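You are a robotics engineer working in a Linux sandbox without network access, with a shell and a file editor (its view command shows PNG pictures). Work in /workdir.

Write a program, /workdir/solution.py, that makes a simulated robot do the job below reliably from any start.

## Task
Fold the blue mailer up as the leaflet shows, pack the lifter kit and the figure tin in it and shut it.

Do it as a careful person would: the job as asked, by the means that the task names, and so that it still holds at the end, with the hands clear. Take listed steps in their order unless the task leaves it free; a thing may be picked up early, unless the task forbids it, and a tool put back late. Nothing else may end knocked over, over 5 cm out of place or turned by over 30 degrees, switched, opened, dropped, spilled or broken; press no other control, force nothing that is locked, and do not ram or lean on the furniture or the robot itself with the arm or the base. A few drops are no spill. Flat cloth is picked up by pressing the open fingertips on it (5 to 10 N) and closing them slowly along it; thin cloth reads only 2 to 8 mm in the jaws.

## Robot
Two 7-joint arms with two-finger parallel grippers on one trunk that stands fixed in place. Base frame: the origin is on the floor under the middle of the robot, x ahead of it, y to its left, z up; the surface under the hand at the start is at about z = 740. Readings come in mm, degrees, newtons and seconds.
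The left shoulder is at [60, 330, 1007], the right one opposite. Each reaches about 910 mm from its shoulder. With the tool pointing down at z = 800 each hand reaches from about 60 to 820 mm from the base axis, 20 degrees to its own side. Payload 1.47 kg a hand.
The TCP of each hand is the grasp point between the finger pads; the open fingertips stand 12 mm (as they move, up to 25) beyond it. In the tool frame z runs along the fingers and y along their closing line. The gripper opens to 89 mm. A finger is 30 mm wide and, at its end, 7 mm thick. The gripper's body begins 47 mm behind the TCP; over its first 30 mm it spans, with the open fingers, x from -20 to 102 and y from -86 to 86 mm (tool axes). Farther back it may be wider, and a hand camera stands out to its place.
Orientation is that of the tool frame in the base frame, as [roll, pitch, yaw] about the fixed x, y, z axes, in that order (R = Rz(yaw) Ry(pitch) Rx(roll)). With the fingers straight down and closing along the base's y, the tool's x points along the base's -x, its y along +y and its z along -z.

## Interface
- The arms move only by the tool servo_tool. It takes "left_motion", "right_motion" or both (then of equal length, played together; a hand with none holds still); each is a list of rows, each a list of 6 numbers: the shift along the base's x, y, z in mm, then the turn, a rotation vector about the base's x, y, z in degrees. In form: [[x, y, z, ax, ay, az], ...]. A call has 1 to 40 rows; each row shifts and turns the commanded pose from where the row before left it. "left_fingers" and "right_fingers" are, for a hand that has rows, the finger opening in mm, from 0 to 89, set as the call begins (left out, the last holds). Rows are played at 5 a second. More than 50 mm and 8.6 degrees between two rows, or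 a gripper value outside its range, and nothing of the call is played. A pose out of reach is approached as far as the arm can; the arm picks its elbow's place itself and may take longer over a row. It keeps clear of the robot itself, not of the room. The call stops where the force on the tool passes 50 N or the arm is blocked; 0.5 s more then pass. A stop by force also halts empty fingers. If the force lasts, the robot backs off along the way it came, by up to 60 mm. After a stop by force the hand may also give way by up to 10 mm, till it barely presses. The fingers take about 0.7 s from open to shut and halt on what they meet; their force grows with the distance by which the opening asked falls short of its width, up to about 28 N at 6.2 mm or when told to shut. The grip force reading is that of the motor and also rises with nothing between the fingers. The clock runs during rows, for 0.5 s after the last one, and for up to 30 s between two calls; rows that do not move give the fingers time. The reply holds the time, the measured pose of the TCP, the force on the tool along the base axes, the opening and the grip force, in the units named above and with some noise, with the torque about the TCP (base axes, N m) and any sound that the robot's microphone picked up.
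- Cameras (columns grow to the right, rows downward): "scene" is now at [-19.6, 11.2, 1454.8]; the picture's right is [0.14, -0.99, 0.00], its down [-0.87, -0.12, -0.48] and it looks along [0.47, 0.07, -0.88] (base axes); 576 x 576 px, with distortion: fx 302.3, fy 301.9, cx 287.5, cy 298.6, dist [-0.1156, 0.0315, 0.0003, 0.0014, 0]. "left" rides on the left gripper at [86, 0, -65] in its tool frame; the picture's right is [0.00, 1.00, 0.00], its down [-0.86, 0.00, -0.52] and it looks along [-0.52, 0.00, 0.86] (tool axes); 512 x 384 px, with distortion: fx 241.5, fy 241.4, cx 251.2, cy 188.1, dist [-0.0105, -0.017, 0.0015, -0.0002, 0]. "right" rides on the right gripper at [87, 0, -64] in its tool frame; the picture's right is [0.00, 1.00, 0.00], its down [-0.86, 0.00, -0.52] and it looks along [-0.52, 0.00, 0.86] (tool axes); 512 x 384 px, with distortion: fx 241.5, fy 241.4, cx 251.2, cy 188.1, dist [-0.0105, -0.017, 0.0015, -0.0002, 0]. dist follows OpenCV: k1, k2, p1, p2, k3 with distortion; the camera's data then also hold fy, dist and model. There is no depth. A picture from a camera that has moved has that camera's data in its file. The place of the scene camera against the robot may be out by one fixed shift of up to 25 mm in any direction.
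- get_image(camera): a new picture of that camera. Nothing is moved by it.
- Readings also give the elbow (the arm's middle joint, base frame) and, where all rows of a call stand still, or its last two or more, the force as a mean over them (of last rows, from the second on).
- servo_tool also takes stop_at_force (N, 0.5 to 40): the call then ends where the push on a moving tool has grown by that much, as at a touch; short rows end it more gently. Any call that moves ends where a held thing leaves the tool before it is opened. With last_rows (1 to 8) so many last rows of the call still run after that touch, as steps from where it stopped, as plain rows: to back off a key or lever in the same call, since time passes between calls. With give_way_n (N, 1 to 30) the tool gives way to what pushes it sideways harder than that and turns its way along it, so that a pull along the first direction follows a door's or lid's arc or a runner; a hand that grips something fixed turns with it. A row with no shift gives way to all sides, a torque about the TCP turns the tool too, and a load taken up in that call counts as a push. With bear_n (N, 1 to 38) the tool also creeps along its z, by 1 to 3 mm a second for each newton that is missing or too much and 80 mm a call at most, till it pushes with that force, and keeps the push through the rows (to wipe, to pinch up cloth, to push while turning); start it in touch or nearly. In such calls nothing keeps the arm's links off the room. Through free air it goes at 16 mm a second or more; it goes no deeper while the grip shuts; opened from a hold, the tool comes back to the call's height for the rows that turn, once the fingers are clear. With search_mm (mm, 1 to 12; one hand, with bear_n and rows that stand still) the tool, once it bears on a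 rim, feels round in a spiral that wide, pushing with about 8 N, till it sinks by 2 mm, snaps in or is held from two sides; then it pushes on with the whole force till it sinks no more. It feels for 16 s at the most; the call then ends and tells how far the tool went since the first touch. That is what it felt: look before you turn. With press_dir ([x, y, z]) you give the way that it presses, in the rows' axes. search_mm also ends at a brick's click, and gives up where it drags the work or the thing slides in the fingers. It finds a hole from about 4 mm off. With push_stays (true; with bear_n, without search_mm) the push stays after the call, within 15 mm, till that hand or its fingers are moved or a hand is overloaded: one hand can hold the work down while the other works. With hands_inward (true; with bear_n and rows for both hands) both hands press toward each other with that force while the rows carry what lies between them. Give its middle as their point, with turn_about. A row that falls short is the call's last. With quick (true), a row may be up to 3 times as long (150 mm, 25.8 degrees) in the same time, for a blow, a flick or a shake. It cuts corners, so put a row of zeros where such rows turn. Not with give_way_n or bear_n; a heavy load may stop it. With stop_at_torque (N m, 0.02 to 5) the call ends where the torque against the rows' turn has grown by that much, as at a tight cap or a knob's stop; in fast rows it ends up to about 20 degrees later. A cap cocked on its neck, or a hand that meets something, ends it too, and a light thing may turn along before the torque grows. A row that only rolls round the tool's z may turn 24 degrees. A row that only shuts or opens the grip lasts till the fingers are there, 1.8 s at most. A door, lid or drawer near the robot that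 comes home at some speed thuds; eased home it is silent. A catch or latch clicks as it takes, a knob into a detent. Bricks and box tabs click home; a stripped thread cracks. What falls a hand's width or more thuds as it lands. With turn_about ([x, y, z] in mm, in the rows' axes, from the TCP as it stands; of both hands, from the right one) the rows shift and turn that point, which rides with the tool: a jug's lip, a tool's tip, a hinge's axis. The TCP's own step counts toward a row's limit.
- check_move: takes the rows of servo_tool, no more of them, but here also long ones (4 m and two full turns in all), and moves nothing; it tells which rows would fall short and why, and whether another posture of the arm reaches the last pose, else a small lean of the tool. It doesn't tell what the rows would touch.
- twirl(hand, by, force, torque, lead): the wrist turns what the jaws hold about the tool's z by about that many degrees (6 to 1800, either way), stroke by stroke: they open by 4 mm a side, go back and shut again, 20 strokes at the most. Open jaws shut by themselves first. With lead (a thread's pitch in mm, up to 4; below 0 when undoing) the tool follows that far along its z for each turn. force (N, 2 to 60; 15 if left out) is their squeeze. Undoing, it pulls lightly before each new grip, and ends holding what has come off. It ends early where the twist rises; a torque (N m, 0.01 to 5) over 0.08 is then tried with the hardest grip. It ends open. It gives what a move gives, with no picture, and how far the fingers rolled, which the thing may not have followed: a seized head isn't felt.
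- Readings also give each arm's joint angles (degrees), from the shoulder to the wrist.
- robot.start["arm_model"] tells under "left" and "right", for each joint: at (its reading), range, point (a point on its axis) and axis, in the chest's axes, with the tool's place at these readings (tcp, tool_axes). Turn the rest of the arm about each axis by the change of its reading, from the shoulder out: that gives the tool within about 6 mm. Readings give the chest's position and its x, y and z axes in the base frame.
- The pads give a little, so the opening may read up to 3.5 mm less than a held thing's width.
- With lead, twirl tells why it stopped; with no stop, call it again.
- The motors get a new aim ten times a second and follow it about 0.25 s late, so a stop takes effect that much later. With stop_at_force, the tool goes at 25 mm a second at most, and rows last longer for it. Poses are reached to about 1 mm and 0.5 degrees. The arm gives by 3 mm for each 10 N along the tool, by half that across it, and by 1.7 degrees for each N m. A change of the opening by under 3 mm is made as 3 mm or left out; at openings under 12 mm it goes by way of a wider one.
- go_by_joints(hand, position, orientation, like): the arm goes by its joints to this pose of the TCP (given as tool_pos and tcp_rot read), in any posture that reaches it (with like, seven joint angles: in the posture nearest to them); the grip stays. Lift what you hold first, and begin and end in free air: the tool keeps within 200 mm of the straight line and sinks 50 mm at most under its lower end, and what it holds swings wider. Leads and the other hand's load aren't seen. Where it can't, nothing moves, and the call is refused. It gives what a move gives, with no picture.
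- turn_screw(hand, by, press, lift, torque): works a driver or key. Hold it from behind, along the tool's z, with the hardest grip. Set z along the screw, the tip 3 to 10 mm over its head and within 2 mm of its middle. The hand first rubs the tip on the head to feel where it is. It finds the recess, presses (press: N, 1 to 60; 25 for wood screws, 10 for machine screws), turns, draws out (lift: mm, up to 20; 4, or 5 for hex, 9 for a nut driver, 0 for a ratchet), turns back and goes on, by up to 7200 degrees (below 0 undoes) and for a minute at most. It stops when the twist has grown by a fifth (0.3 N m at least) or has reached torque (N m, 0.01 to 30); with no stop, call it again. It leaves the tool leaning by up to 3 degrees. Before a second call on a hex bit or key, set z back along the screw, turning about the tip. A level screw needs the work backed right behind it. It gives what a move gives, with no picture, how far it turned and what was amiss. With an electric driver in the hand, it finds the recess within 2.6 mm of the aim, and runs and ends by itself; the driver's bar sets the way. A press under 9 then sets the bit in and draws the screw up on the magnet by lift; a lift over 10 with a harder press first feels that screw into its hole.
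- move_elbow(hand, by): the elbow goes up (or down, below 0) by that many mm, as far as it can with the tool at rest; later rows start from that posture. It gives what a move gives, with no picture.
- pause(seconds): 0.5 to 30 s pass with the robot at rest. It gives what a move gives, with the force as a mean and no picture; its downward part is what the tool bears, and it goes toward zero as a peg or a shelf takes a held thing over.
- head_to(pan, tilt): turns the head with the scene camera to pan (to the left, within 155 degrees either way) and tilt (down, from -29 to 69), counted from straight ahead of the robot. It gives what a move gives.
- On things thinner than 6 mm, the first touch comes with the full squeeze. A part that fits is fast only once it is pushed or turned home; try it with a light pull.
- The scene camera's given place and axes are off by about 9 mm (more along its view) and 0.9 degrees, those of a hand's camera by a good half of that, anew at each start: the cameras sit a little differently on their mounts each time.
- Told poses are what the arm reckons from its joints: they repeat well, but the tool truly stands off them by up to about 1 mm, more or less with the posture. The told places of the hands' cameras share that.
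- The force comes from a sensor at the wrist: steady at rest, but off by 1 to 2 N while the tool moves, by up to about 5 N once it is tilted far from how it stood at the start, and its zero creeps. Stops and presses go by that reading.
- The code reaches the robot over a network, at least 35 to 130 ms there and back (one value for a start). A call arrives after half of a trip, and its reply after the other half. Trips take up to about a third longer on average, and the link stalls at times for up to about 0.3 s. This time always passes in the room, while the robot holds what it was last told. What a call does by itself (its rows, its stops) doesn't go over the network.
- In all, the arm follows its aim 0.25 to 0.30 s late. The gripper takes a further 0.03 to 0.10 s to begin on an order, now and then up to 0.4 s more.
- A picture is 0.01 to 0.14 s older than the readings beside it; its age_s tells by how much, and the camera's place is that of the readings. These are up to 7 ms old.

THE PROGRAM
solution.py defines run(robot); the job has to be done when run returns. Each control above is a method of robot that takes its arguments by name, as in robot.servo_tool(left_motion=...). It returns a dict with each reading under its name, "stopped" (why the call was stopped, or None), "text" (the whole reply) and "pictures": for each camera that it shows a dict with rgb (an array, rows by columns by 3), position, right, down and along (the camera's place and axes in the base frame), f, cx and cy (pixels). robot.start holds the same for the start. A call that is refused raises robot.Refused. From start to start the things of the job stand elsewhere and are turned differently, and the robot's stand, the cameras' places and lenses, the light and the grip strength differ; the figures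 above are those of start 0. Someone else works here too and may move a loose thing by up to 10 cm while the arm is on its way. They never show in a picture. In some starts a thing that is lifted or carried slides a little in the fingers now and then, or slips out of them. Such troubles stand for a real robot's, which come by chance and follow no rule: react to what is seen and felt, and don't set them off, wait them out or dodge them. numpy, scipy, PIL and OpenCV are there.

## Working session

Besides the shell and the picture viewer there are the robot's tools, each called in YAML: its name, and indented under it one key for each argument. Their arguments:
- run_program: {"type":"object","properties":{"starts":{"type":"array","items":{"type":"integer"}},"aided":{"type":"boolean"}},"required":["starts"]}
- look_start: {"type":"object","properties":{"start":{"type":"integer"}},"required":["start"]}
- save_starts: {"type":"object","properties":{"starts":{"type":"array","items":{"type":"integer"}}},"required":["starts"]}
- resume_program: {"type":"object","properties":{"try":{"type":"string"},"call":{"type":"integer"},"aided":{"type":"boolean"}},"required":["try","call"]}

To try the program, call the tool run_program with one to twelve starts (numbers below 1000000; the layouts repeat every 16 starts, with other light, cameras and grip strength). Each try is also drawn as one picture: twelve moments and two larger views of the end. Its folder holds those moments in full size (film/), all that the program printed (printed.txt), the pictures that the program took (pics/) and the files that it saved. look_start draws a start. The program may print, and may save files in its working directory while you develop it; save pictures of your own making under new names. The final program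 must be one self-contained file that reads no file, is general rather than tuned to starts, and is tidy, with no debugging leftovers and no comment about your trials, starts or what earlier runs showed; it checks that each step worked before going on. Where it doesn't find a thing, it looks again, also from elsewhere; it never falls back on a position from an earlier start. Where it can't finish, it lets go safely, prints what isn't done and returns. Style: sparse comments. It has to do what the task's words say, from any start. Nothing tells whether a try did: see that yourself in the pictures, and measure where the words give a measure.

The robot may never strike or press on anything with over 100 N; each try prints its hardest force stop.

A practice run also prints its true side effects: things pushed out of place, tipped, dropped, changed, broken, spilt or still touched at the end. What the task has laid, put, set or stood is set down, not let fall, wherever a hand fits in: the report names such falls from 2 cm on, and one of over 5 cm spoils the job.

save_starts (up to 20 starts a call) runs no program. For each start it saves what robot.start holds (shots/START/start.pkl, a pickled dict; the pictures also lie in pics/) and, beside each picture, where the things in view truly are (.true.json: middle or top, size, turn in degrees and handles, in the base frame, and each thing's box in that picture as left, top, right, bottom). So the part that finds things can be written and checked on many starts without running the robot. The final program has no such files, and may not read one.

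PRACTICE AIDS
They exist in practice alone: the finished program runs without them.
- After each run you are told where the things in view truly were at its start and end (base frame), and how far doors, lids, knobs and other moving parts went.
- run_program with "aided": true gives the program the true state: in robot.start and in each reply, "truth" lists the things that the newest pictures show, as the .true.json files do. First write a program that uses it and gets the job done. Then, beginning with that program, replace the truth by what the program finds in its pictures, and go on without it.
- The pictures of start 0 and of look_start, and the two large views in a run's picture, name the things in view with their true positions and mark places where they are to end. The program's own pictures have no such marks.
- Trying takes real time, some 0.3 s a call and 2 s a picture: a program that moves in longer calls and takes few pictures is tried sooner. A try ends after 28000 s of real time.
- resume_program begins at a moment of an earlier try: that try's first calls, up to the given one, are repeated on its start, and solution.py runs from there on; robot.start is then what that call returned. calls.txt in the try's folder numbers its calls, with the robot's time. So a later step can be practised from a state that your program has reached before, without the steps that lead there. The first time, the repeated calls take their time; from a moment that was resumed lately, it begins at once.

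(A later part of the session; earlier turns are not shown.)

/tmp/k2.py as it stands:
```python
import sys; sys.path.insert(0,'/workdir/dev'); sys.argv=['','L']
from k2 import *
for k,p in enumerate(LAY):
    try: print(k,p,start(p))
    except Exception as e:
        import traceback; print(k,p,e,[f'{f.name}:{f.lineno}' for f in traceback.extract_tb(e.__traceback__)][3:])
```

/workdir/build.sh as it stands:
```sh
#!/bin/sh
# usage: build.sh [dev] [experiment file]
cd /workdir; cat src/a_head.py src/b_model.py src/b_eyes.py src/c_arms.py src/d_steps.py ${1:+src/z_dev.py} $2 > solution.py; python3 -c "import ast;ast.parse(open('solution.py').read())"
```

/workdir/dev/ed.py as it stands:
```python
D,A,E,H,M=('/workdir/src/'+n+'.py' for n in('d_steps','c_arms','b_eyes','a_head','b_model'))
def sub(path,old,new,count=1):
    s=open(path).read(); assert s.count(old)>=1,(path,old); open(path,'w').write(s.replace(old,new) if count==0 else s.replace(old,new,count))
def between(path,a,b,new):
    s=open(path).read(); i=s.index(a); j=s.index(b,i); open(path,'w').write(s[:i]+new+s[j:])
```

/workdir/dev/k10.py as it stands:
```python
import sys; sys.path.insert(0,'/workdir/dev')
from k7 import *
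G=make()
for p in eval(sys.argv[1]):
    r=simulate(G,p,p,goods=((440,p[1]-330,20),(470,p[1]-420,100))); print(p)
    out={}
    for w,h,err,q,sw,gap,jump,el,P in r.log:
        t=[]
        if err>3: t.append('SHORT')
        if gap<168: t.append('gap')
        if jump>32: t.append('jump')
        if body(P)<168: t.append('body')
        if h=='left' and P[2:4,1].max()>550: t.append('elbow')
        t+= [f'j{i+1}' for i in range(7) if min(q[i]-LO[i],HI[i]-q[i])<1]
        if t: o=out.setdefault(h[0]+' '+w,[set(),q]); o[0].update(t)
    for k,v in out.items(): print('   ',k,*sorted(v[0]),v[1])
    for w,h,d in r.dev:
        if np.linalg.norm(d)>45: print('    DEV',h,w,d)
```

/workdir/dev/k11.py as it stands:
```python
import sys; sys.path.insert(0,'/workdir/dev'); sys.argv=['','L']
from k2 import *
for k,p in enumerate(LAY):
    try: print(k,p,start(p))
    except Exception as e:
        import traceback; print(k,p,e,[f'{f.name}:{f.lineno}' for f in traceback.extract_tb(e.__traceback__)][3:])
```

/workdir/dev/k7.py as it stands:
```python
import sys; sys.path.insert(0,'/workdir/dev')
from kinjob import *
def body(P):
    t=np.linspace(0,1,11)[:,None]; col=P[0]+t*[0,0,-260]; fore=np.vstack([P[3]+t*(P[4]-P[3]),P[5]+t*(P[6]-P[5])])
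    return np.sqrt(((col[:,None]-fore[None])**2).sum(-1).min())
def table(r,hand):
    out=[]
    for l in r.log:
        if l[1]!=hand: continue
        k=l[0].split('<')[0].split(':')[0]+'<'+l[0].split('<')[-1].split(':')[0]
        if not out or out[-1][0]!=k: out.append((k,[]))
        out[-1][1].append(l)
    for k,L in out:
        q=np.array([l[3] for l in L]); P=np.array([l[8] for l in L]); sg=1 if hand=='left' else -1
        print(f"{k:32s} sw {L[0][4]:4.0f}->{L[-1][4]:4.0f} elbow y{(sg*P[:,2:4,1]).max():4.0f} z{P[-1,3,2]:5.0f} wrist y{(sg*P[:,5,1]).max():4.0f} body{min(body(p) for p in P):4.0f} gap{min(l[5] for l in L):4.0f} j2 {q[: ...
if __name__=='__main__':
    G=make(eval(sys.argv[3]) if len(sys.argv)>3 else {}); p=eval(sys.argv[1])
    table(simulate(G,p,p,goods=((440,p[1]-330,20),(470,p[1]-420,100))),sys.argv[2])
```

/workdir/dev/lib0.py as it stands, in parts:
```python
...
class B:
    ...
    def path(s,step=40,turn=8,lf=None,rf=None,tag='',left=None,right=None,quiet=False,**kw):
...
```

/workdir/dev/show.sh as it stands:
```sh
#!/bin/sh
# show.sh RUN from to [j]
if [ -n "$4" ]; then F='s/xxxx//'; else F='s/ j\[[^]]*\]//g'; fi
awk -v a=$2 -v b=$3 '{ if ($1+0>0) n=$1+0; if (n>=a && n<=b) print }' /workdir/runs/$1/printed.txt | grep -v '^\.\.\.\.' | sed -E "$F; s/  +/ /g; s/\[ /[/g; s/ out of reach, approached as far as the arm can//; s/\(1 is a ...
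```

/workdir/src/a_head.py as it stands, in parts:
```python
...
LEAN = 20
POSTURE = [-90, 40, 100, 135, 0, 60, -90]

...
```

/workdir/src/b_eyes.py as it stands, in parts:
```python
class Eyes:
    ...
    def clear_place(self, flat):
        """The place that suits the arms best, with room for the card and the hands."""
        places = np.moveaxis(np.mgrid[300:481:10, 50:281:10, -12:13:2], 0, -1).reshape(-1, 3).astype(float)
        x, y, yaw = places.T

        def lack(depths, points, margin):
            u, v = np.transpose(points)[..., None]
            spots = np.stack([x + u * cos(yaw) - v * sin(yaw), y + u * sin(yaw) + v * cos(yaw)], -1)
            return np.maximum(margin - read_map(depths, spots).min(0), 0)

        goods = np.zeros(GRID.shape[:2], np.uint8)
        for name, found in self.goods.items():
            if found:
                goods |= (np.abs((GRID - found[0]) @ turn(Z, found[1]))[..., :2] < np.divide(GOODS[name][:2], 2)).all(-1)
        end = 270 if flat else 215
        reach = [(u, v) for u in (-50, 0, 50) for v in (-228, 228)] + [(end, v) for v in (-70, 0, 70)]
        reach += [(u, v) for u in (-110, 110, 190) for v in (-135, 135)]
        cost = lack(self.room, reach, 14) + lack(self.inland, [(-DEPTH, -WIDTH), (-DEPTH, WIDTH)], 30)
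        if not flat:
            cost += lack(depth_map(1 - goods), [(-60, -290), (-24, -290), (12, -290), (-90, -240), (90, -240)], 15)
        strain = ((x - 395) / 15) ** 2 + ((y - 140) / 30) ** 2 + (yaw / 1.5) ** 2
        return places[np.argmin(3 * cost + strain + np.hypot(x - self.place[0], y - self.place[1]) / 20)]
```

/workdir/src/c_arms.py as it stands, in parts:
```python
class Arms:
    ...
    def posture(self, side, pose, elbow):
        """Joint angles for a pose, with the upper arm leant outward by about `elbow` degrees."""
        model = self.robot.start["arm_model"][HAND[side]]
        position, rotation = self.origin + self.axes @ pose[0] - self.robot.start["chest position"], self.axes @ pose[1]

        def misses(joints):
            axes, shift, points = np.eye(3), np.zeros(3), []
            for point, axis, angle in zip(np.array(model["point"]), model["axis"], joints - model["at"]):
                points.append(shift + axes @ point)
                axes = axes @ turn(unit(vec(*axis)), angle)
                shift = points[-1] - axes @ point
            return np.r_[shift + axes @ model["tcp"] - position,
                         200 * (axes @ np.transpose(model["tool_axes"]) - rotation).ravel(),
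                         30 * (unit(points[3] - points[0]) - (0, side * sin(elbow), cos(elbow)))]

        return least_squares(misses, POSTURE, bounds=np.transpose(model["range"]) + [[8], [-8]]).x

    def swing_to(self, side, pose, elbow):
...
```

```bash
cd /workdir; export OMP_NUM_THREADS=1; cat > /tmp/e.py <<'E'
import sys; sys.path.insert(0,'/workdir/dev')
from ed import *
sub(A,'''        return least_squares(misses, POSTURE, bounds=np.transpose(model["range"]) + [[8], [-8]]).x
''','''        lowest, highest = np.transpose(model["range"]) + [[8], [-8]]
        lowest[1:3] = 15
        return least_squares(misses, POSTURE, bounds=(lowest, highest)).x
''')
sub(H,'POSTURE = [-90, 40, 100, 135, 0, 60, -90]','POSTURE = [-60, 40, 90, 130, -10, 55, -80]')
E
python3 /tmp/e.py; python3 dev/k11.py | tr '\n' ';'; echo;  python3 dev/k10.py "[(415,130,0)]" | cut -c1-150; python3 dev/k7.py "(415,140,0)" right | grep -v "^let_go\|^pin<\|^rest"| cut -c1-110
```

```text
0 (329, 153, 27) l3;1 (334, 108, -28) l3;2 (335, 181, -16) ;3 (330, 93, 7) J l3;4 (303, 73, 3) l3;5 (508, 207, -19) g167 ;6 (370, 131, 12) ;7 (316, 176, -5) l3;8 (369, 71, -26) ;9 (391, 98, -6) J ;10 (357, 179, -34) ;11 (442, 231, 3) ;12 (353, 183, 7) ;13 (523, 218, 16) ;14 (342, 149, 3) ;15 (332, 109, -22) J l3;
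(415, 130, 0)
    l fold_flap:308<fold_ears:329 j7 [-130.   37.   98.  154.    5.   54. -175.]
    l roll_side:374<insist:568 j7 [-123.   33.   98.  146.   -0.   53. -175.]
    l roll_side:375<insist:568 j7 [-114.   34.   87.  148.   -9.   43. -175.]
    l roll_side:376<insist:568 elbow j7 [-103.   40.   72.  147.  -10.   40. -175.]
    l roll_side:378<insist:568 elbow [-102.   45.   70.  146.   -5.   42. -172.]
    DEV left park:100<survey:160 [  48.  -41.  -49.  124.  -15.   84. -109.] [-126.   46.  129.  124.  -20.   86. -104.] [ -18.  -14. -179.]
    DEV right park:100<survey:160 [  49.  -43.  -50.  124.  -16.   85. -107.] [-126.   46.  128.  124.  -20.   86. -104.] [ -17.   13. -177.]
    DEV right park:100<survey:167 [-90. -12. 130. 119.  50.  43. -83.] [-126.   46.  128.  124.  -20.   86. -104.] [35.  8. 43.]
    DEV right rest:107<put_in:482 [-101.  -19.  152.   99.   10.   64.  -43.] [-87.  59. 110. 150.  -9.  29. -60.] [54. 22. 59.]
    DEV right rest:107<put_in:482 [  6.  29.  59.  98. -27.  68. -18.] [-87.  59. 110. 150.  -9.  29. -60.] [  0. -21. -66.]
    DEV right rest:107<shut:555 [-32. -12.  72. 122.  13.  63. -57.] [-87.  59. 110. 150.  -9.  29. -60.] [ -4. -41. -85.]
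survey<work                      sw   22->  46 elbow y 488 z 1246 wrist y 466 body 291 gap 435 j2  -22 j7 -136
park<survey                      sw   22->  52 elbow y 508 z 1232 wrist y 470 body 292 gap 660 j2   46 j7 -107
survey<work                      sw   50-> -11 elbow y 510 z 1284 wrist y 438 body 273 gap 339 j2   47 j7 -122
park<survey                      sw   -5->  52 elbow y 508 z 1232 wrist y 470 body 293 gap 464 j2   46 j7 -104
raise_front_wall<fold_front_wall sw   55->  24 elbow y 560 z 1270 wrist y 252 body 245 gap 303 j2   54 j7  -53
pry_front_edge<raise_front_wall  sw   26->  27 elbow y 335 z 1250 wrist y  -4 body 294 gap 245 j2   40 j7  -12
lift_front_edge<raise_front_wall sw   23->  25 elbow y 363 z 1257 wrist y  50 body 278 gap 259 j2   31 j7  -24
raise_front_wall<fold_front_wall sw   24->  27 elbow y 372 z 1233 wrist y  50 body 288 gap 269 j2   34 j7  -23
slide_to<fold_front_wall         sw   27->  27 elbow y 344 z 1233 wrist y  50 body 288 gap 398 j2   36 j7  -15
fold_front_wall<insist           sw   31->  24 elbow y 376 z 1242 wrist y  51 body 286 gap 404 j2   79 j7  -36
fold_back_wall<insist            sw   59->  55 elbow y 578 z 1164 wrist y 282 body 239 gap 427 j2   59 j7 -121
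park<fold_ears                   sw   57->  52 elbow y 575 z 1232 wrist y 470 body 247 gap 497 j2   57 j7 -104
get_ready<fold_flap              sw   58->  53 elbow y 576 z 1192 wrist y 285 body 230 gap 454 j2   58 j7 -114
fold_flap<fold_ears              sw   52->  54 elbow y 565 z 1190 wrist y 286 body 230 gap 301 j2   60 j7 -125
get_ready<fold_flap              sw   54->  53 elbow y 565 z 1192 wrist y 286 body 230 gap 454 j2   54 j7 -114
fold_flap<fold_ears              sw   52->  52 elbow y 560 z 1197 wrist y 284 body 185 gap 298 j2   52 j7 -123
pinch<fold_ears                  sw   54->  39 elbow y 563 z 1196 wrist y 259 body 231 gap 453 j2   54 j7  -59
fold_ears<insist                 sw   39->  39 elbow y 389 z 1196 wrist y 102 body 262 gap 453 j2   45 j7  -59
pinch<hold_tuck                  sw   53->  42 elbow y 550 z 1196 wrist y 251 body 265 gap 458 j2   51 j7  -56
hold_tuck<roll_side              sw   41->  33 elbow y 392 z 1245 wrist y  69 body 298 gap 438 j2   43 j7  -41
roll_side<insist                 sw   33->  32 elbow y 418 z 1245 wrist y  98 body 297 gap 438 j2   34 j7  -43
get_ready<roll_side              sw   58->  53 elbow y 576 z 1192 wrist y 285 body 230 gap 439 j2   58 j7 -114
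roll_side<insist                 sw   49->  25 elbow y 549 z 1250 wrist y 284 body 227 gap 219 j2   53 j7 -125
get_ready<fold_flap              sw   58->  53 elbow y 576 z 1192 wrist y 285 body 230 gap 439 j2   58 j7 -114
fold_flap<fold_wing              sw   53->  54 elbow y 565 z 1191 wrist y 286 body 230 gap 294 j2   54 j7 -119
pinch<hold_tuck                  sw   50->  30 elbow y 545 z 1251 wrist y 242 body 260 gap 438 j2   49 j7  -54
hold_tuck<fold_wing              sw   30->  30 elbow y 385 z 1251 wrist y  67 body 298 gap 438 j2   30 j7  -42
lay_lid_back<insist              sw   30->  16 elbow y 385 z 1259 wrist y  79 body 296 gap 203 j2   49 j7  -46
pick<pack                        sw   53->  -7 elbow y 565 z 1287 wrist y 285 body 234 gap 607 j2   53 j7  -53
put_in<pack                      sw   -6-> -14 elbow y 357 z 1228 wrist y 227 body 231 gap 335 j2    6 j7  -61
pick<pack                        sw   55->  26 elbow y 569 z 1256 wrist y 327 body 249 gap 641 j2   55 j7  -68
put_in<pack                      sw   26->  31 elbow y 452 z 1203 wrist y 326 body 222 gap 336 j2   46 j7  -65
bring_lid_over<shut              sw   55->  45 elbow y 564 z 1191 wrist y 271 body 254 gap 339 j2   62 j7 -122
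tuck_in<shut                     sw   50-> -31 elbow y 551 z 1211 wrist y 254 body 248 gap 257 j2   50 j7  -62
```

```bash
cd /workdir; cat > /tmp/e.py <<'E'
import sys; sys.path.insert(0,'/workdir/dev')
from ed import *
sub(E,"((x - 395) / 15) ** 2 + ((y - 140) / 30) ** 2 + (yaw / 1.5) ** 2","((x - 420) / 15) ** 2 + ((y - 140) / 30) ** 2 + ((yaw - 2) / 2) ** 2")
E
python3 /tmp/e.py; ./build.sh dev
```

```text
(no output)
```

run_program:
  starts: [224,226,229,232]
  aided: true

```text
start 224: the program ran to its end; ended at 712 s after 388 calls; force stops 0; side effects: none; picture: runs/057_start224/film.png
truly, at the start (base frame, mm): blue mailer middle [329.0, 153.0, 741.0], turned -63.0 degrees; lifter kit middle [471.0, -110.0, 759.0], turned -58.0 degrees; blue mailer inside top [333.0, 155.0, 743.0], turned -63.0 degrees; figure tin middle [384.0, -159.0, 758.0], turned -65.0 degrees; swap goods board middle [428.0, -134.0, 745.0], turned -61.0 degrees; blue mailer right inner wall middle [414.0, -15.0, 741.0], turned to -0.0 degrees (shut 90.0, open 0.0); blue mailer lid middle [476.0, 228.0, 741.0], turned to -0.0 degrees (shut 90.0, open 0.0); blue mailer right wall top middle [399.0, 15.0, 741.0], turned to -0.0 degrees (shut 90.0, open 0.0); blue mailer back wall middle [404.0, 191.0, 741.0], turned to -0.0 degrees (shut 90.0, open 0.0); blue mailer left lid wing middle [431.0, 317.0, 741.0], turned to 0.0 degrees (shut 90.0, open 0.0); blue mailer tuck flap middle [546.0, 263.0, 741.0], turned to -0.0 degrees (shut 90.0, open 0.0); blue mailer right lid wing middle [521.0, 138.0, 741.0], turned to 0.0 degrees (shut 90.0, open 0.0); blue mailer right outer wall middle [383.0, 46.0, 741.0], turned to -0.0 degrees (shut 90.0, open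 0.0); blue mailer left back ear middle [354.0, 286.0, 741.0], turned to 0.0 degrees (shut 90.0, open 0.0); blue mailer right back ear middle [451.0, 94.0, 741.0], turned to 0.0 degrees (shut 90.0, open 0.0); blue mailer right front ear middle [305.0, 21.0, 741.0], turned to -0.0 degrees (shut 90.0, open 0.0)
truly, at the end (base frame, mm): blue mailer middle [385.0, 201.0, 741.0], turned -88.0 degrees; lifter kit middle [471.0, -110.0, 759.0], turned -58.0 degrees; blue mailer inside top [389.0, 201.0, 743.0], turned -88.0 degrees; figure tin middle [384.0, -159.0, 758.0], turned -65.0 degrees; blue mailer left lid wing middle [429.0, 303.0, 854.0], turned to 0.1 degrees (shut 90.0, open 0.0); blue mailer right lid wing middle [415.0, 117.0, 851.0], turned to 69.3 degrees (shut 90.0, open 0.0); blue mailer tuck flap middle [425.0, 202.0, 931.0], turned to -1.4 degrees (shut 90.0, open 0.0); blue mailer right wall top middle [390.0, 69.0, 789.0], turned to 69.7 degrees (shut 90.0, open 0.0); blue mailer right inner wall middle [389.0, 100.0, 801.0], turned to 49.4 degrees (shut 90.0, open 0.0); blue mailer left wall top middle [382.0, 286.0, 805.0], turned to 89.0 degrees (shut 90.0, open 0.0); blue mailer left outer wall middle [382.0, 289.0, 773.0], turned to 89.6 degrees (shut 90.0, open 0.0); blue mailer right outer wall middle [389.0, 90.0, 764.0], turned to 44.9 degrees (shut 90.0, open 0.0); blue mailer left inner wall middle [382.0, 282.0, 774.0], turned to 90.3 degrees (shut 90.0, open 0.0); blue mailer right front ear middle [360.0, 116.0, 771.0], turned to 92.7 degrees (shut 90.0, open 0.0); blue mailer lid middle [433.0, 203.0, 854.0], turned to 9.1 degrees (shut 90.0, open 0.0); blue mailer left back ear middle [412.0, 287.0, 772.0], turned to 89.4 degrees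 (shut 90.0, open 0.0)
truly, parts that move: blue mailer right inner wall turns from 90 (shut) to 0 (open) degrees: -0 at the start, -0 to 84.5 on the way, 49.4 at the end; blue mailer lid turns from 90 (shut) to 0 (open) degrees: -0 at the start, -0.6 to 27.7 on the way, 9.1 at the end; blue mailer right wall top turns from 90 (shut) to 0 (open) degrees: -0 at the start, -0 to 99.4 on the way, 69.7 at the end; blue mailer back wall turns from 90 (shut) to 0 (open) degrees: -0 at the start, -0 to 144.1 on the way, 87.5 at the end; blue mailer left lid wing turns from 90 (shut) to 0 (open) degrees: 0 at the start, 0 to 0.1 on the way, 0.1 at the end; blue mailer tuck flap turns from 90 (shut) to 0 (open) degrees: -0 at the start, -14.8 to 1.9 on the way, -1.4 at the end; blue mailer right lid wing turns from 90 (shut) to 0 (open) degrees: 0 at the start, 0 to 169.2 on the way, 69.3 at the end; blue mailer right outer wall turns from 90 (shut) to 0 (open) degrees: -0 at the start, -0 to 90.4 on the way, 44.9 at the end
] w72.9 j[ 13  40  49 109 -41  51 -99] 
382 rest:734<retreat:772  r[ -25.5 -172.4  258.8] e[ -3.3  -2.4 -11.2] F[-0.2  0.4 -0.2] w69.1 j[ -29   -5   77  113    5   69 -136] 
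383 rest:736<retreat:772 go_by_joints right [-76  55 110 153 -15  17 -48] [164.0, -539.0, 1190.9] 
384 rest:737<retreat:772  r[ -27.8 -199.3  260. ] e[ 0.2 -0.   0. ] F[ 0.6 -0.1  0.5] w88.8 j[-76  55 110 153 -15  17 -48] 
385 let_go:758<retreat:772  l[ 55.7  34.6 214.2] e[-0.2 -1.1 -2.1] F[2.3 0.4 1.2] w22.7 j[-134   24  135  141   17   54  -93] 
386 rest:734<retreat:772  l[ 49.4 169.  267.1] e[-0.6 -1.  -2.9] F[2.5 0.1 1. ] w22.7 j[-141   28  126  130    8   73 -101] 
387 rest:736<retreat:772 go_by_joints left [-139   37  107  132   15   85 -115] [-33.1, 476.0, 1248.9] 
388 rest:737<retreat:772  l[-12.5 200.9 260. ] e[0.  0.4 0. ] F[2.8 0.4 2.5] w88.8 j[-139   37  107  132   15   85 -115] 
Not done (it has not worked in four attempts): right wall, right wing, left wing, tuck flap, packing the kit, packing the tin, shutting the lid
........................................................................................................................................................................................................................................................................................................................................................................................................................................................................................................................................................................................................................................................................................................................................................................................................................................................................................................................................................................................................................................................................................................................................................................................................................................................................................................................................................................................................................................................................................................................................

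start 226: the program ran to its end; ended at 697 s after 395 calls; force stops 0; side effects: none; picture: runs/057_start226/film.png
truly, at the start (base frame, mm): blue mailer middle [335.0, 181.0, 741.0], turned -106.0 degrees; lifter kit middle [397.0, -107.0, 759.0], turned -2.0 degrees; blue mailer inside top [339.0, 179.0, 743.0], turned -106.0 degrees; figure tin middle [389.0, -207.0, 758.0], turned -9.0 degrees; swap goods board middle [393.0, -157.0, 745.0], turned -5.0 degrees; blue mailer left back ear middle [443.0, 261.0, 741.0], turned to 0.0 degrees (shut 90.0, open 0.0); blue mailer left outer wall middle [368.0, 296.0, 741.0], turned to -0.0 degrees (shut 90.0, open 0.0); blue mailer left wall top middle [378.0, 329.0, 741.0], turned to -0.0 degrees (shut 90.0, open 0.0); blue mailer back wall middle [415.0, 157.0, 741.0], turned to -0.0 degrees (shut 90.0, open 0.0); blue mailer left inner wall middle [388.0, 362.0, 741.0], turned to -0.0 degrees (shut 90.0, open 0.0); blue mailer left front ear middle [287.0, 306.0, 741.0], turned to -0.0 degrees (shut 90.0, open 0.0); blue mailer left lid wing middle [521.0, 231.0, 741.0], turned to 0.0 degrees (shut 90.0, open 0.0); blue mailer front wall middle [256.0, 204.0, 741.0], turned to -0.0 degrees (shut 90.0, open 0.0); blue mailer lid middle [493.0, 135.0, 741.0], turned to -0.0 degrees (shut 90.0, open 0.0); blue mailer right lid wing middle [465.0, 39.0, 741.0], turned to 0.0 degrees (shut 90.0, open 0.0); blue mailer right back ear middle [383.0, 55.0, 741.0], turned to 0.0 degrees (shut 90.0, open 0.0)
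truly, at the end (base frame, mm): blue mailer middle [425.0, 230.0, 741.0], turned -87.0 degrees; lifter kit middle [397.0, -107.0, 759.0], turned -2.0 degrees; blue mailer inside top [429.0, 231.0, 743.0], turned -87.0 degrees; figure tin middle [389.0, -207.0, 758.0], turned -9.0 degrees; blue mailer left lid wing middle [469.0, 333.0, 854.0], turned to 0.9 degrees (shut 90.0, open 0.0); blue mailer right lid wing middle [456.0, 145.0, 852.0], turned to 66.3 degrees (shut 90.0, open 0.0); blue mailer tuck flap middle [465.0, 232.0, 931.0], turned to -1.0 degrees (shut 90.0, open 0.0); blue mailer right wall top middle [430.0, 103.0, 792.0], turned to 79.5 degrees (shut 90.0, open 0.0); blue mailer right inner wall middle [429.0, 135.0, 803.0], turned to 36.1 degrees (shut 90.0, open 0.0); blue mailer left wall top middle [421.0, 316.0, 805.0], turned to 88.9 degrees (shut 90.0, open 0.0); blue mailer right outer wall middle [429.0, 121.0, 765.0], turned to 49.2 degrees (shut 90.0, open 0.0); blue mailer right front ear middle [399.0, 142.0, 772.0], turned to 84.9 degrees (shut 90.0, open 0.0); blue mailer left outer wall middle [421.0, 319.0, 773.0], turned to 89.5 degrees (shut 90.0, open 0.0); blue mailer left front ear middle [391.0, 314.0, 772.0], turned to 89.4 degrees (shut 90.0, open 0.0); blue mailer left inner wall middle [421.0, 312.0, 774.0], turned to 90.5 degrees (shut 90.0, open 0.0); blue mailer lid middle [474.0, 233.0, 854.0], turned to 9.3 degrees (shut 90.0, open 0.0)
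truly, parts that move: blue mailer left back ear turns from 90 (shut) to 0 (open) degrees: 0 at the start, -14.4 to 158.8 on the way, 89.4 at the end; blue mailer left outer wall turns from 90 (shut) to 0 (open) degrees: -0 at the start, -0 to 89.9 on the way, 89.5 at the end; blue mailer left wall top turns from 90 (shut) to 0 (open) degrees: -0 at the start, -0 to 96.9 on the way, 88.9 at the end; blue mailer back wall turns from 90 (shut) to 0 (open) degrees: -0 at the start, -0 to 143.1 on the way, 87.2 at the end; blue mailer left inner wall turns from 90 (shut) to 0 (open) degrees: -0 at the start, -0 to 107 on the way, 90.5 at the end; blue mailer left front ear turns from 90 (shut) to 0 (open) degrees: -0 at the start, -22.5 to 150.6 on the way, 89.4 at the end; blue mailer left lid wing turns from 90 (shut) to 0 (open) degrees: 0 at the start, 0 to 0.9 on the way, 0.9 at the end; blue mailer front wall turns from 90 (shut) to 0 (open) degrees: -0 at the start, -19.7 to 146.4 on the way, 88.7 at the end
17   45   46   98  -43   53 -101] 
389 rest:734<retreat:772  r[ -28.8 -178.1  248. ] e[ -6.7  -8.1 -22. ] F[-0.4 -0.5  0. ] w58.3 j[ -13   16   68  105  -15   70 -122] 
390 rest:736<retreat:772 go_by_joints right [-64  51 103 144 -14  16 -49] [202.2, -508.0, 1198.9] 
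391 rest:737<retreat:772  r[ -29.2 -198.6  260.2] e[-0.1  0.1 -0.1] F[ 0.2 -0.4  0.7] w88.8 j[-64  51 103 144 -14  16 -49] 
392 let_go:758<retreat:772  l[ 53.8  35.5 215.7] e[2.9 0.5 1.3] F[ 1.5 -0.4 -1.1] w22.8 j[-131   16  128  133   22   58 -101] 
393 rest:734<retreat:772  l[ 52.7 170.2 270.2] e[2.7 0.2 0.2] F[ 1.8 -0.5 -1. ] w22.8 j[-136   15  116  119   16   76 -111] 
394 rest:736<retreat:772 go_by_joints left [-126   33   94  122   16   86 -118] [10.9, 488.1, 1254.0] 
395 rest:737<retreat:772  l[-10.8 200.4 260.1] e[-0.2 -0.3  0.4] F[ 2.1 -0.8 -2.2] w88.8 j[-126   33   94  122   16   86 -118] 
Not done (it has not worked in four attempts): right wall, right wing, left wing, tuck flap, packing the kit, packing the tin, shutting the lid
........................................................................................................................................................................................................................................................................................................................................................................................................................................................................................................................................................................................................................................................................................................................................................................................................................................................................................................................................................................................................................................................................................................................................................................................................................................................................................................................................................................................................................................................................................................................................

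start 229: the program ran to its end; ended at 681 s after 398 calls; force stops 1, the hardest at 56 N; side effects: none; picture: runs/057_start229/film.png
truly, at the start (base frame, mm): blue mailer middle [508.0, 207.0, 741.0], turned -109.0 degrees; lifter kit middle [552.0, -245.0, 759.0], turned -133.0 degrees; blue mailer inside top [512.0, 206.0, 743.0], turned -109.0 degrees; figure tin middle [482.0, -174.0, 758.0], turned -140.0 degrees; swap goods board middle [517.0, -209.0, 745.0], turned -136.0 degrees; blue mailer right inner wall middle [446.0, 29.0, 741.0], turned to -0.0 degrees (shut 90.0, open 0.0); blue mailer front wall middle [430.0, 234.0, 741.0], turned to 0.0 degrees (shut 90.0, open 0.0); blue mailer right front ear middle [396.0, 132.0, 741.0], turned to -0.0 degrees (shut 90.0, open 0.0); blue mailer right wall top middle [458.0, 61.0, 741.0], turned to -0.0 degrees (shut 90.0, open 0.0); blue mailer right outer wall middle [469.0, 94.0, 741.0], turned to -0.0 degrees (shut 90.0, open 0.0); blue mailer left front ear middle [466.0, 336.0, 741.0], turned to -0.0 degrees (shut 90.0, open 0.0); blue mailer right back ear middle [550.0, 79.0, 741.0], turned to 0.0 degrees (shut 90.0, open 0.0); blue mailer left outer wall middle [547.0, 321.0, 741.0], turned to -0.0 degrees (shut 90.0, open 0.0); blue mailer back wall middle [587.0, 180.0, 741.0], turned to -0.0 degrees (shut 90.0, open 0.0); blue mailer left wall top middle [559.0, 354.0, 741.0], turned to -0.0 degrees (shut 90.0, open 0.0); blue mailer right lid wing middle [631.0, 59.0, 741.0], turned to 0.0 degrees (shut 90.0, open 0.0)
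truly, at the end (base frame, mm): blue mailer middle [411.0, 150.0, 741.0], turned -87.0 degrees; lifter kit middle [552.0, -245.0, 759.0], turned -133.0 degrees; blue mailer inside top [415.0, 150.0, 743.0], turned -87.0 degrees; figure tin middle [482.0, -174.0, 758.0], turned -140.0 degrees; blue mailer left lid wing middle [453.0, 252.0, 854.0], turned to 0.1 degrees (shut 90.0, open 0.0); blue mailer right lid wing middle [441.0, 66.0, 851.0], turned to 70.0 degrees (shut 90.0, open 0.0); blue mailer tuck flap middle [448.0, 152.0, 931.0], turned to -1.1 degrees (shut 90.0, open 0.0); blue mailer right wall top middle [418.0, 23.0, 794.0], turned to 59.2 degrees (shut 90.0, open 0.0); blue mailer right inner wall middle [416.0, 54.0, 803.0], turned to 58.1 degrees (shut 90.0, open 0.0); blue mailer left wall top middle [407.0, 235.0, 805.0], turned to 84.6 degrees (shut 90.0, open 0.0); blue mailer left outer wall middle [407.0, 238.0, 773.0], turned to 89.6 degrees (shut 90.0, open 0.0); blue mailer right outer wall middle [417.0, 42.0, 766.0], turned to 50.9 degrees (shut 90.0, open 0.0); blue mailer right front ear middle [386.0, 62.0, 772.0], turned to 85.1 degrees (shut 90.0, open 0.0); blue mailer left inner wall middle [407.0, 231.0, 774.0], turned to 94.7 degrees (shut 90.0, open 0.0); blue mailer lid middle [458.0, 152.0, 854.0], turned to 10.5 degrees (shut 90.0, open 0.0); blue mailer left front ear middle [378.0, 233.0, 772.0], turned to 89.4 degrees (shut 90.0, open 0.0)
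truly, parts that move: blue mailer right inner wall turns from 90 (shut) to 0 (open) degrees: -0 at the start, -0 to 100.8 on the way, 58.1 at the end; blue mailer front wall turns from 90 (shut) to 0 (open) degrees: 0 at the start, -18.8 to 146.6 on the way, 88.6 at the end; blue mailer right front ear turns from 90 (shut) to 0 (open) degrees: -0 at the start, -23.1 to 145.3 on the way, 85.1 at the end; blue mailer right wall top turns from 90 (shut) to 0 (open) degrees: -0 at the start, -0 to 96.7 on the way, 59.2 at the end; blue mailer right outer wall turns from 90 (shut) to 0 (open) degrees: -0 at the start, -0 to 90.4 on the way, 50.9 at the end; blue mailer left front ear turns from 90 (shut) to 0 (open) degrees: -0 at the start, -23.1 to 150.5 on the way, 89.4 at the end; blue mailer right back ear turns from 90 (shut) to 0 (open) degrees: 0 at the start, -15.8 to 154.6 on the way, 89.3 at the end; blue mailer left outer wall turns from 90 (shut) to 0 (open) degrees: -0 at the start, -0.5 to 90.4 on the way, 89.6 at the end
 36   52  116  -44   46 -102] 
392 rest:734<retreat:772  r[ -28.6 -178.4  250.2] e[ -6.8  -8.4 -19.8] F[ 0.1 -0.3  1. ] w63.4 j[ -61   19  111  119  -19   69 -125] 
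393 rest:736<retreat:772 go_by_joints right [-84  59 110 151 -12  26 -56] [134.1, -563.9, 1175.1] 
394 rest:737<retreat:772  r[ -30.1 -198.6  259.8] e[-0.1  0.2 -0. ] F[-0.5 -0.4  1. ] w89.0 j[-84  59 110 151 -12  26 -56] 
395 let_go:758<retreat:772  l[ 53.   35.2 214.1] e[3.3 1.  0.4] F[ 0.5 -0.2 -0.9] w22.7 j[-126   17  136  137   24   50  -92] 
396 rest:734<retreat:772  l[ 53.2 170.8 269.9] e[ 3.2  0.8 -0.1] F[ 0.4 -0.1 -0.9] w22.7 j[-136   24  128  128   13   69  -98] 
397 rest:736<retreat:772 go_by_joints left [-134   39  110  136   17   76 -110] [-22.1, 486.0, 1246.9] 
398 rest:737<retreat:772  l[-10.5 200.2 259.9] e[-0.5  0.3 -0. ] F[ 0.6 -0.5 -0.7] w89.0 j[-134   39  110  136   17   77 -110] 
Not done (it has not worked in four attempts): right wall, right wing, left wing, tuck flap, packing the kit, packing the tin, shutting the lid
........................................................................................................................................................................................................................................................................................................................................................................................................................................................................................................................................................................................................................................................................................................................................................................................................................................................................................................................................................................................................................................................................................................................................................................................................................................................................................................................................................................................................................................................................................................................................

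start 232: the program ran to its end; ended at 689 s after 406 calls; force stops 0; side effects: none; picture: runs/057_start232/film.png
truly, at the start (base frame, mm): blue mailer middle [369.0, 71.0, 741.0], turned -116.0 degrees; lifter kit middle [434.0, -287.0, 759.0], turned 78.0 degrees; blue mailer inside top [373.0, 70.0, 743.0], turned -116.0 degrees; figure tin middle [530.0, -313.0, 758.0], turned 71.0 degrees; swap goods board middle [482.0, -300.0, 745.0], turned 75.0 degrees; blue mailer back wall middle [444.0, 35.0, 741.0], turned to -0.0 degrees (shut 90.0, open 0.0); blue mailer front wall middle [295.0, 107.0, 741.0], turned to 0.0 degrees (shut 90.0, open 0.0); blue mailer left outer wall middle [421.0, 179.0, 741.0], turned to -0.0 degrees (shut 90.0, open 0.0); blue mailer left back ear middle [489.0, 133.0, 741.0], turned to 0.0 degrees (shut 90.0, open 0.0); blue mailer right outer wall middle [317.0, -37.0, 741.0], turned to -0.0 degrees (shut 90.0, open 0.0); blue mailer right back ear middle [396.0, -61.0, 741.0], turned to 0.0 degrees (shut 90.0, open 0.0); blue mailer left front ear middle [342.0, 204.0, 741.0], turned to -0.0 degrees (shut 90.0, open 0.0); blue mailer lid middle [518.0, 0.0, 741.0], turned to -0.0 degrees (shut 90.0, open 0.0); blue mailer right front ear middle [249.0, 10.0, 741.0], turned to -0.0 degrees (shut 90.0, open 0.0); blue mailer left wall top middle [436.0, 211.0, 741.0], turned to -0.0 degrees (shut 90.0, open 0.0); blue mailer right wall top middle [302.0, -68.0, 741.0], turned to -0.0 degrees (shut 90.0, open 0.0)
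truly, at the end (base frame, mm): blue mailer middle [400.0, 127.0, 741.0], turned -88.0 degrees; lifter kit middle [434.0, -287.0, 759.0], turned 78.0 degrees; blue mailer inside top [404.0, 127.0, 743.0], turned -88.0 degrees; figure tin middle [530.0, -313.0, 758.0], turned 71.0 degrees; blue mailer left lid wing middle [443.0, 229.0, 854.0], turned to 0.4 degrees (shut 90.0, open 0.0); blue mailer right lid wing middle [430.0, 42.0, 851.0], turned to 66.1 degrees (shut 90.0, open 0.0); blue mailer tuck flap middle [438.0, 129.0, 931.0], turned to -1.4 degrees (shut 90.0, open 0.0); blue mailer right wall top middle [405.0, -1.0, 792.0], turned to 69.8 degrees (shut 90.0, open 0.0); blue mailer right inner wall middle [404.0, 30.0, 802.0], turned to 47.3 degrees (shut 90.0, open 0.0); blue mailer left wall top middle [396.0, 212.0, 805.0], turned to 85.3 degrees (shut 90.0, open 0.0); blue mailer right outer wall middle [404.0, 18.0, 765.0], turned to 48.6 degrees (shut 90.0, open 0.0); blue mailer left outer wall middle [396.0, 216.0, 773.0], turned to 89.6 degrees (shut 90.0, open 0.0); blue mailer right front ear middle [374.0, 39.0, 772.0], turned to 85.7 degrees (shut 90.0, open 0.0); blue mailer left inner wall middle [396.0, 209.0, 774.0], turned to 94.0 degrees (shut 90.0, open 0.0); blue mailer lid middle [447.0, 129.0, 854.0], turned to 9.8 degrees (shut 90.0, open 0.0); blue mailer left front ear middle [367.0, 211.0, 772.0], turned to 89.4 degrees (shut 90.0, open 0.0)
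truly, parts that move: blue mailer back wall turns from 90 (shut) to 0 (open) degrees: -0 at the start, -0 to 143.5 on the way, 87.4 at the end; blue mailer front wall turns from 90 (shut) to 0 (open) degrees: 0 at the start, -19.4 to 146.9 on the way, 89.7 at the end; blue mailer left outer wall turns from 90 (shut) to 0 (open) degrees: -0 at the start, -0 to 90.4 on the way, 89.6 at the end; blue mailer left back ear turns from 90 (shut) to 0 (open) degrees: 0 at the start, -15.7 to 159.2 on the way, 89.4 at the end; blue mailer right outer wall turns from 90 (shut) to 0 (open) degrees: -0 at the start, -1.5 to 90.4 on the way, 48.6 at the end; blue mailer right back ear turns from 90 (shut) to 0 (open) degrees: 0 at the start, -15.7 to 166.5 on the way, 98.9 at the end; blue mailer left front ear turns from 90 (shut) to 0 (open) degrees: -0 at the start, -23.8 to 151.8 on the way, 89.4 at the end; blue mailer lid turns from 90 (shut) to 0 (open) degrees: -0 at the start, -0.7 to 32.1 on the way, 9.8 at the end
 36   53  121  -42   44 -103] 
400 rest:734<retreat:772  r[ -29.3 -176.3  251.3] e[ -6.3  -6.3 -18.7] F[ 0.3 -0.3  0.1] w68.0 j[ -65   25  116  122  -24   71 -121] 
401 rest:736<retreat:772 go_by_joints right [-90  61 112 153 -12  29 -57] [110.0, -575.9, 1167.0] 
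402 rest:737<retreat:772  r[ -28.  -199.1  260.2] e[ 1.1  0.4 -0.2] F[-1.5 -0.5 -0.4] w88.8 j[-90  61 112 153 -12  29 -57] 
403 let_go:758<retreat:772  l[ 54.1  34.  213.4] e[ 2.7 -0.2  0.2] F[ 0.5 -0.2  0.2] w22.7 j[-125   17  138  138   24   49  -89] 
404 rest:734<retreat:772  l[ 52.2 170.2 270.9] e[2.2 0.2 0.9] F[ 0.6 -0.4  0.1] w22.7 j[-136   26  131  131   12   67  -94] 
405 rest:736<retreat:772 go_by_joints left [-136   42  114  139   16   74 -107] [-35.0, 491.0, 1238.9] 
406 rest:737<retreat:772  l[-11.1 200.5 259.6] e[ 1.1 -0.2  0. ] F[ 0.5 -0.2  0.3] w88.8 j[-135   42  113  139   16   74 -107] 
Not done (it has not worked in four attempts): right wall, right wing, left wing, tuck flap, packing the kit, packing the tin, shutting the lid
........................................................................................................................................................................................................................................................................................................................................................................................................................................................................................................................................................................................................................................................................................................................................................................................................................................................................................................................................................................................................................................................................................................................................................................................................................................................................................................................................................................................................................................................................................................................................
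```

```bash
cd /workdir; for r in 224 226 229 232; do echo == $r; grep -E '!!|Trouble|PLACE' runs/057_start$r/printed.txt | cut -c1-150 | head -6; done; grep LOOK runs/057_start232/printed.txt | sed -E 's/ +/ /g; s/<[a-z_]*:[0-9]*//' | cut -c1-170 | head -26
```

```text
== 224
PLACE True [335.7 152.4  27.1] -> [370. 210.   0.]
108 pinch:753<fold_ears:946  l[-61.4  68.  107.8] e[-4.  28.  48.1] F[ 1.7 -0.2  0.4] w54.8 j[-129  102   96  168  -67   79  -51]  !!left hand out of 
Trouble: a pose is out of the arm's reach
PLACE False [366.3 205.2   0.8] -> [390. 200.   2.]
Trouble: the right wall is not between the jaws
Trouble: the right wall is not between the jaws
== 226
PLACE True [341.8 174.2 -16.2] -> [410. 200.   2.]
PLACE False [409.3 193.8   3. ] -> [420. 230.   2.]
Trouble: the right wall is not between the jaws
Trouble: the right wall is not between the jaws
Trouble: the right wall is not between the jaws
Trouble: the right wall is not between the jaws
== 229
PLACE True [512.1 200.1 -19.4] -> [420. 150.   2.]
PLACE False [422.2 146.6   3.3] -> [420. 150.   2.]
Trouble: the left wall is not between the jaws
270 roll_side:1011  r[-20.  -62.2  87.5] e[ 4.  22.8 54.8] F[-1.8 -1.7  3.8] w49.6 j[   3   34   56  112  -40   53 -104] !!stopped in row 10 (right ha
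Trouble: stopped in row 10 (right hand): the force on the tool passed its limit at 56 N (the readings are from after the stop); the commanded pose is 
Trouble: the right wall is not between the jaws
== 232
PLACE True [372.2  65.2 -25.2] -> [390. 120.   2.]
PLACE False [388.  114.1   2.9] -> [420. 130.   2.]
Trouble: the right ears do not stay in
PLACE False [424.8 131.4   2.4] -> [420. 130.   2.]
Trouble: the right wall is not between the jaws
Trouble: the right wall is not between the jaws
27 LOOK gather:784 [368.9 71.8 -25.4] err [-0.1 0.8 0.6] q [752 13] 0s
32 LOOK confirm:724 [369.7 71.7 -25.5] err [0.7 0.7 0.5] q [350 15] 0s
38 LOOK confirm:724 [369.6 71.3 -25.6] err [0.6 0.3 0.4] q [296 16] back*=-0/-0 1s
49 LOOK confirm:724 [372.4 70.2 -25.8] err [0.4 1.2 0.2] q [278 21] floor*=7/nan front*=-0/0 back=-1/6 tilt=6 1s
62 LOOK fold_front_wall:887 [372.2 65.2 -25.2] err [1.2 0.2 0.8] q [377 72] back*=42/44 tilt=1 7s
66 LOOK confirm:724 [389.8 119.8 1.9] err [ 0.8 0.8 -0.1] q [375 77] back*=41/43 6s
76 LOOK fold_front_wall:896 [390.5 114.7 2. ] err [-0.5 0.7 0. ] q [679 71] floor*=-1/nan front*=85/nan back*=37/nan earLf=-1/-9 1s
83 LOOK confirm:724 [392. 113.4 2.1] err [ 1. -0.6 0.1] q [393 76] back*=38/38 6s
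94 LOOK fold_back_wall:925 [388.2 113.5 2.6] err [-0.8 0.5 0.6] q [705 56] front*=86/nan back*=80/nan 1s
98 LOOK confirm:724 [388.3 113.6 2.7] err [-0.7 0.6 0.7] q [478 107] front*=85/84 6s
104 LOOK fold_ears:949 [388. 114.1 2.9] err [-1. 1.1 -0.1] q [403 39] back*=79/80 1s
111 LOOK confirm:724 [427.9 129. 2. ] err [ 6.9 -0. -0. ] q [226 34] back*=74/77 6s
136 LOOK fold_ears:962 [420.9 130.7 1.9] err [-0.1 0.7 -0.1] q [725 63] front*=85/nan back*=72/nan earRf*=80/81 earRb*=74/75 6s
139 LOOK take_stock:776 [420.9 130.7 1.9] err [-0.1 0.7 -0.1] q [728 62] front*=85/nan back*=72/nan tuck*=4/1 earLf*=-10/-9 earRf*=80/81 earRb*=73/75 winR*=63/64 4s
146 LOOK gather:784 [420.8 130.6 2. ] err [-0.2 0.6 -0. ] q [719 61] 0s
150 LOOK confirm:724 [424.4 130.2 1.9] err [ 3.4 0.2 -0.1] q [508 63] front*=84/85 1s
156 LOOK fold_ears:949 [424.8 131.4 2.4] err [-0.2 1.4 0.4] q [419 34] back*=71/72 1s
163 LOOK confirm:724 [427.4 124.6 2. ] err [ 7.4 -4.4 0. ] q [221 27] back*=70/72 1s
182 LOOK fold_ears:962 [419.9 129.7 1.8] err [-0.1 0.7 -0.2] q [727 97] front*=85/nan back*=61/nan earRf*=80/81 earRb*=98/99 1s
186 LOOK confirm:724 [420.9 129.1 1.8] err [ 0.9 0.1 -0.2] q [488 76] front*=85/85 5s
192 LOOK fold_ears:949 [421.7 128.3 1.6] err [0.7 0.3 0.6] q [441 64] back*=60/62 6s
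214 LOOK fold_ears:962 [420.6 129.4 1.7] err [-0.4 0.4 0.7] q [748 29] front*=86/nan back*=76/nan earLf*=87/86 earLb*=92/91 winL=-5/0 1s
218 LOOK confirm:724 [419. 129.1 1.7] err [-2. 0.1 0.7] q [713 32] 0s
224 LOOK hold_tuck:979 [414. 129. 2.1] err [-0. -0. 0.1] q [535 49] 0s
249 LOOK roll_side:1030 [416.1 127.7 2.1] err [0.1 0.7 0.1] q [439 63] outL*=90/90 5s
256 LOOK hold_tuck:974 [416.5 128.5 2.3] err [-0.5 0.5 0.3] q [636 4] lid*=-0/1 1s
```

```bash
cd /workdir; W=175 dev/show.sh 057_start226 112 132; grep -n "LOOK" runs/057_start226/printed.txt | sed -E 's/ +/ /g; s/<[a-z_]*:[0-9]*//' | cut -c1-170 | sed -n 12,22p
```

```text
112 fold_back_wall:914 l[250. -12.2 252.3] e[-0.5 -0.5 -0.6] F[1.5 -0.4 -1. ] w0.0 r[-9.5 -170.5 109.7] e[0.5 -0.5 -0.3] F[-0. -0.3 0.5] w0.0 
113 pin:744<fold_back_wall:916 r[-0.3 -152.7 29.3] e[-0.3 1. -0.4] F[-0.2 -0.3 0.5] w0.0 
114 pin:745<fold_back_wall:916 r[-0.9 -153.3 24.5] e[-0.5 -0.6 11.2] F[0.1 -0.4 1.5] w0.0 touch
115 pin:746<fold_back_wall:916 r[-0.6 -153.1 23.8] e[0.3 0.2 -0.7] F[-1.9 -3.4 10.1] w0.0 
118 LOOK confirm:724<fold_back_wall:916 [412.8 194.5 2.1] err [3.8 -0.5 0.1] q [369 53] back*=38/39 earRf=0/-9 6s
119 fold_back_wall:918 l[31.8 -13.5 55.9] e[5.9 -0.2 6.3] F[2. -0.1 5. ] w0.0 
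120 fold_back_wall:918 l[30.1 -13.2 53.6] e[4.2 0. 4. ] F[3.6 -0.2 10.4] w0.0 
122 fold_back_wall:921 l[120.2 -11.7 216.9] e[0.5 -0. -0.3] F[1.2 0.2 -1. ] w0.0 
123 rest:734<fold_back_wall:922 l[101.3 219.3 289.7] e[1.3 -0.7 -0.3] F[1.2 -0. -1.3] w0.0 r[-24.2 -220. 180.5] e[-0.2 -0. -9.5] F[-0. -0.4 0.4] w0.0 
124 rest:736<fold_back_wall:922 go_by_joints left [-131 31 102 128 20 83 -117] [3.9, 471.1, 1263.1] 
125 rest:736<fold_back_wall:922 go_by_joints right [-73 55 106 148 -14 20 -51] [175.0, -535.9, 1188.1] 
126 rest:737<fold_back_wall:922 l[-12.6 200.6 260.4] e[-0.4 0.8 0.1] F[2. -0.4 -2.3] w88.8 r[-26.9 -199. 259.6] e[-0.1 0.1 -0.2] F[-0.1 -0.6 0.5] w88.8 
129 LOOK fold_back_wall:925 [408.4 193.7 2.8] err [0.4 0.7 -0.2] q [670 36] front*=85/nan back*=80/nan earRf=-1/-9 1s
130 pinch:751<fold_ears:946 l[-60.6 67.3 106.3] e[-0.4 -0.2 -1. ] F[1.3 -0.7 -1.1] w54.8 
101:133 LOOK confirm:724 [408.7 193.6 2.9] err [ 0.7 0.6 -0.1] q [474 55] front*=84/84 earRf=-2/-9 0s
105:139 LOOK fold_ears:949 [409.3 193.8 3. ] err [ 0.3 -0.2 -0. ] q [410 22] back*=78/80 0s
111:146 LOOK confirm:724 [424.7 228.8 2.1] err [ 4.7 -1.2 0.1] q [263 27] back*=75/78 0s
132:171 LOOK fold_ears:962 [420.1 230.4 2. ] err [ 1.1 0.4 -0. ] q [702 33] front*=85/nan back*=73/nan earRf*=82/83 earRb*=77/78 7s
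134:175 LOOK confirm:724 [420.8 230.2 2. ] err [1.8 0.2 0. ] q [454 93] front*=85/85 5s
138:181 LOOK fold_ears:949 [422.3 229.8 2. ] err [ 1.3 -0.2 -0. ] q [401 68] back*=72/73 5s
156:203 LOOK fold_ears:962 [421.6 230. 1.9] err [ 0.6 -0. -0.1] q [743 9] front*=85/nan back*=74/nan earLf*=86/86 earLb*=89/90 1s
158:207 LOOK confirm:724 [421.7 229.8 1.9] err [ 0.7 -0.2 -0.1] q [645 13] 0s
162:213 LOOK hold_tuck:979 [419.6 230. 1.8] err [ 0.6 -0. -0.2] q [539 36] 0s
185:238 LOOK roll_side:1030 [420.3 229.3 1.9] err [ 1.3 0.3 -0.1] q [437 32] outL*=90/90 0s
190:245 LOOK hold_tuck:974 [420. 229.7 2. ] err [ 1. 0.7 -0. ] q [605 5] lid*=0/0 1s
```

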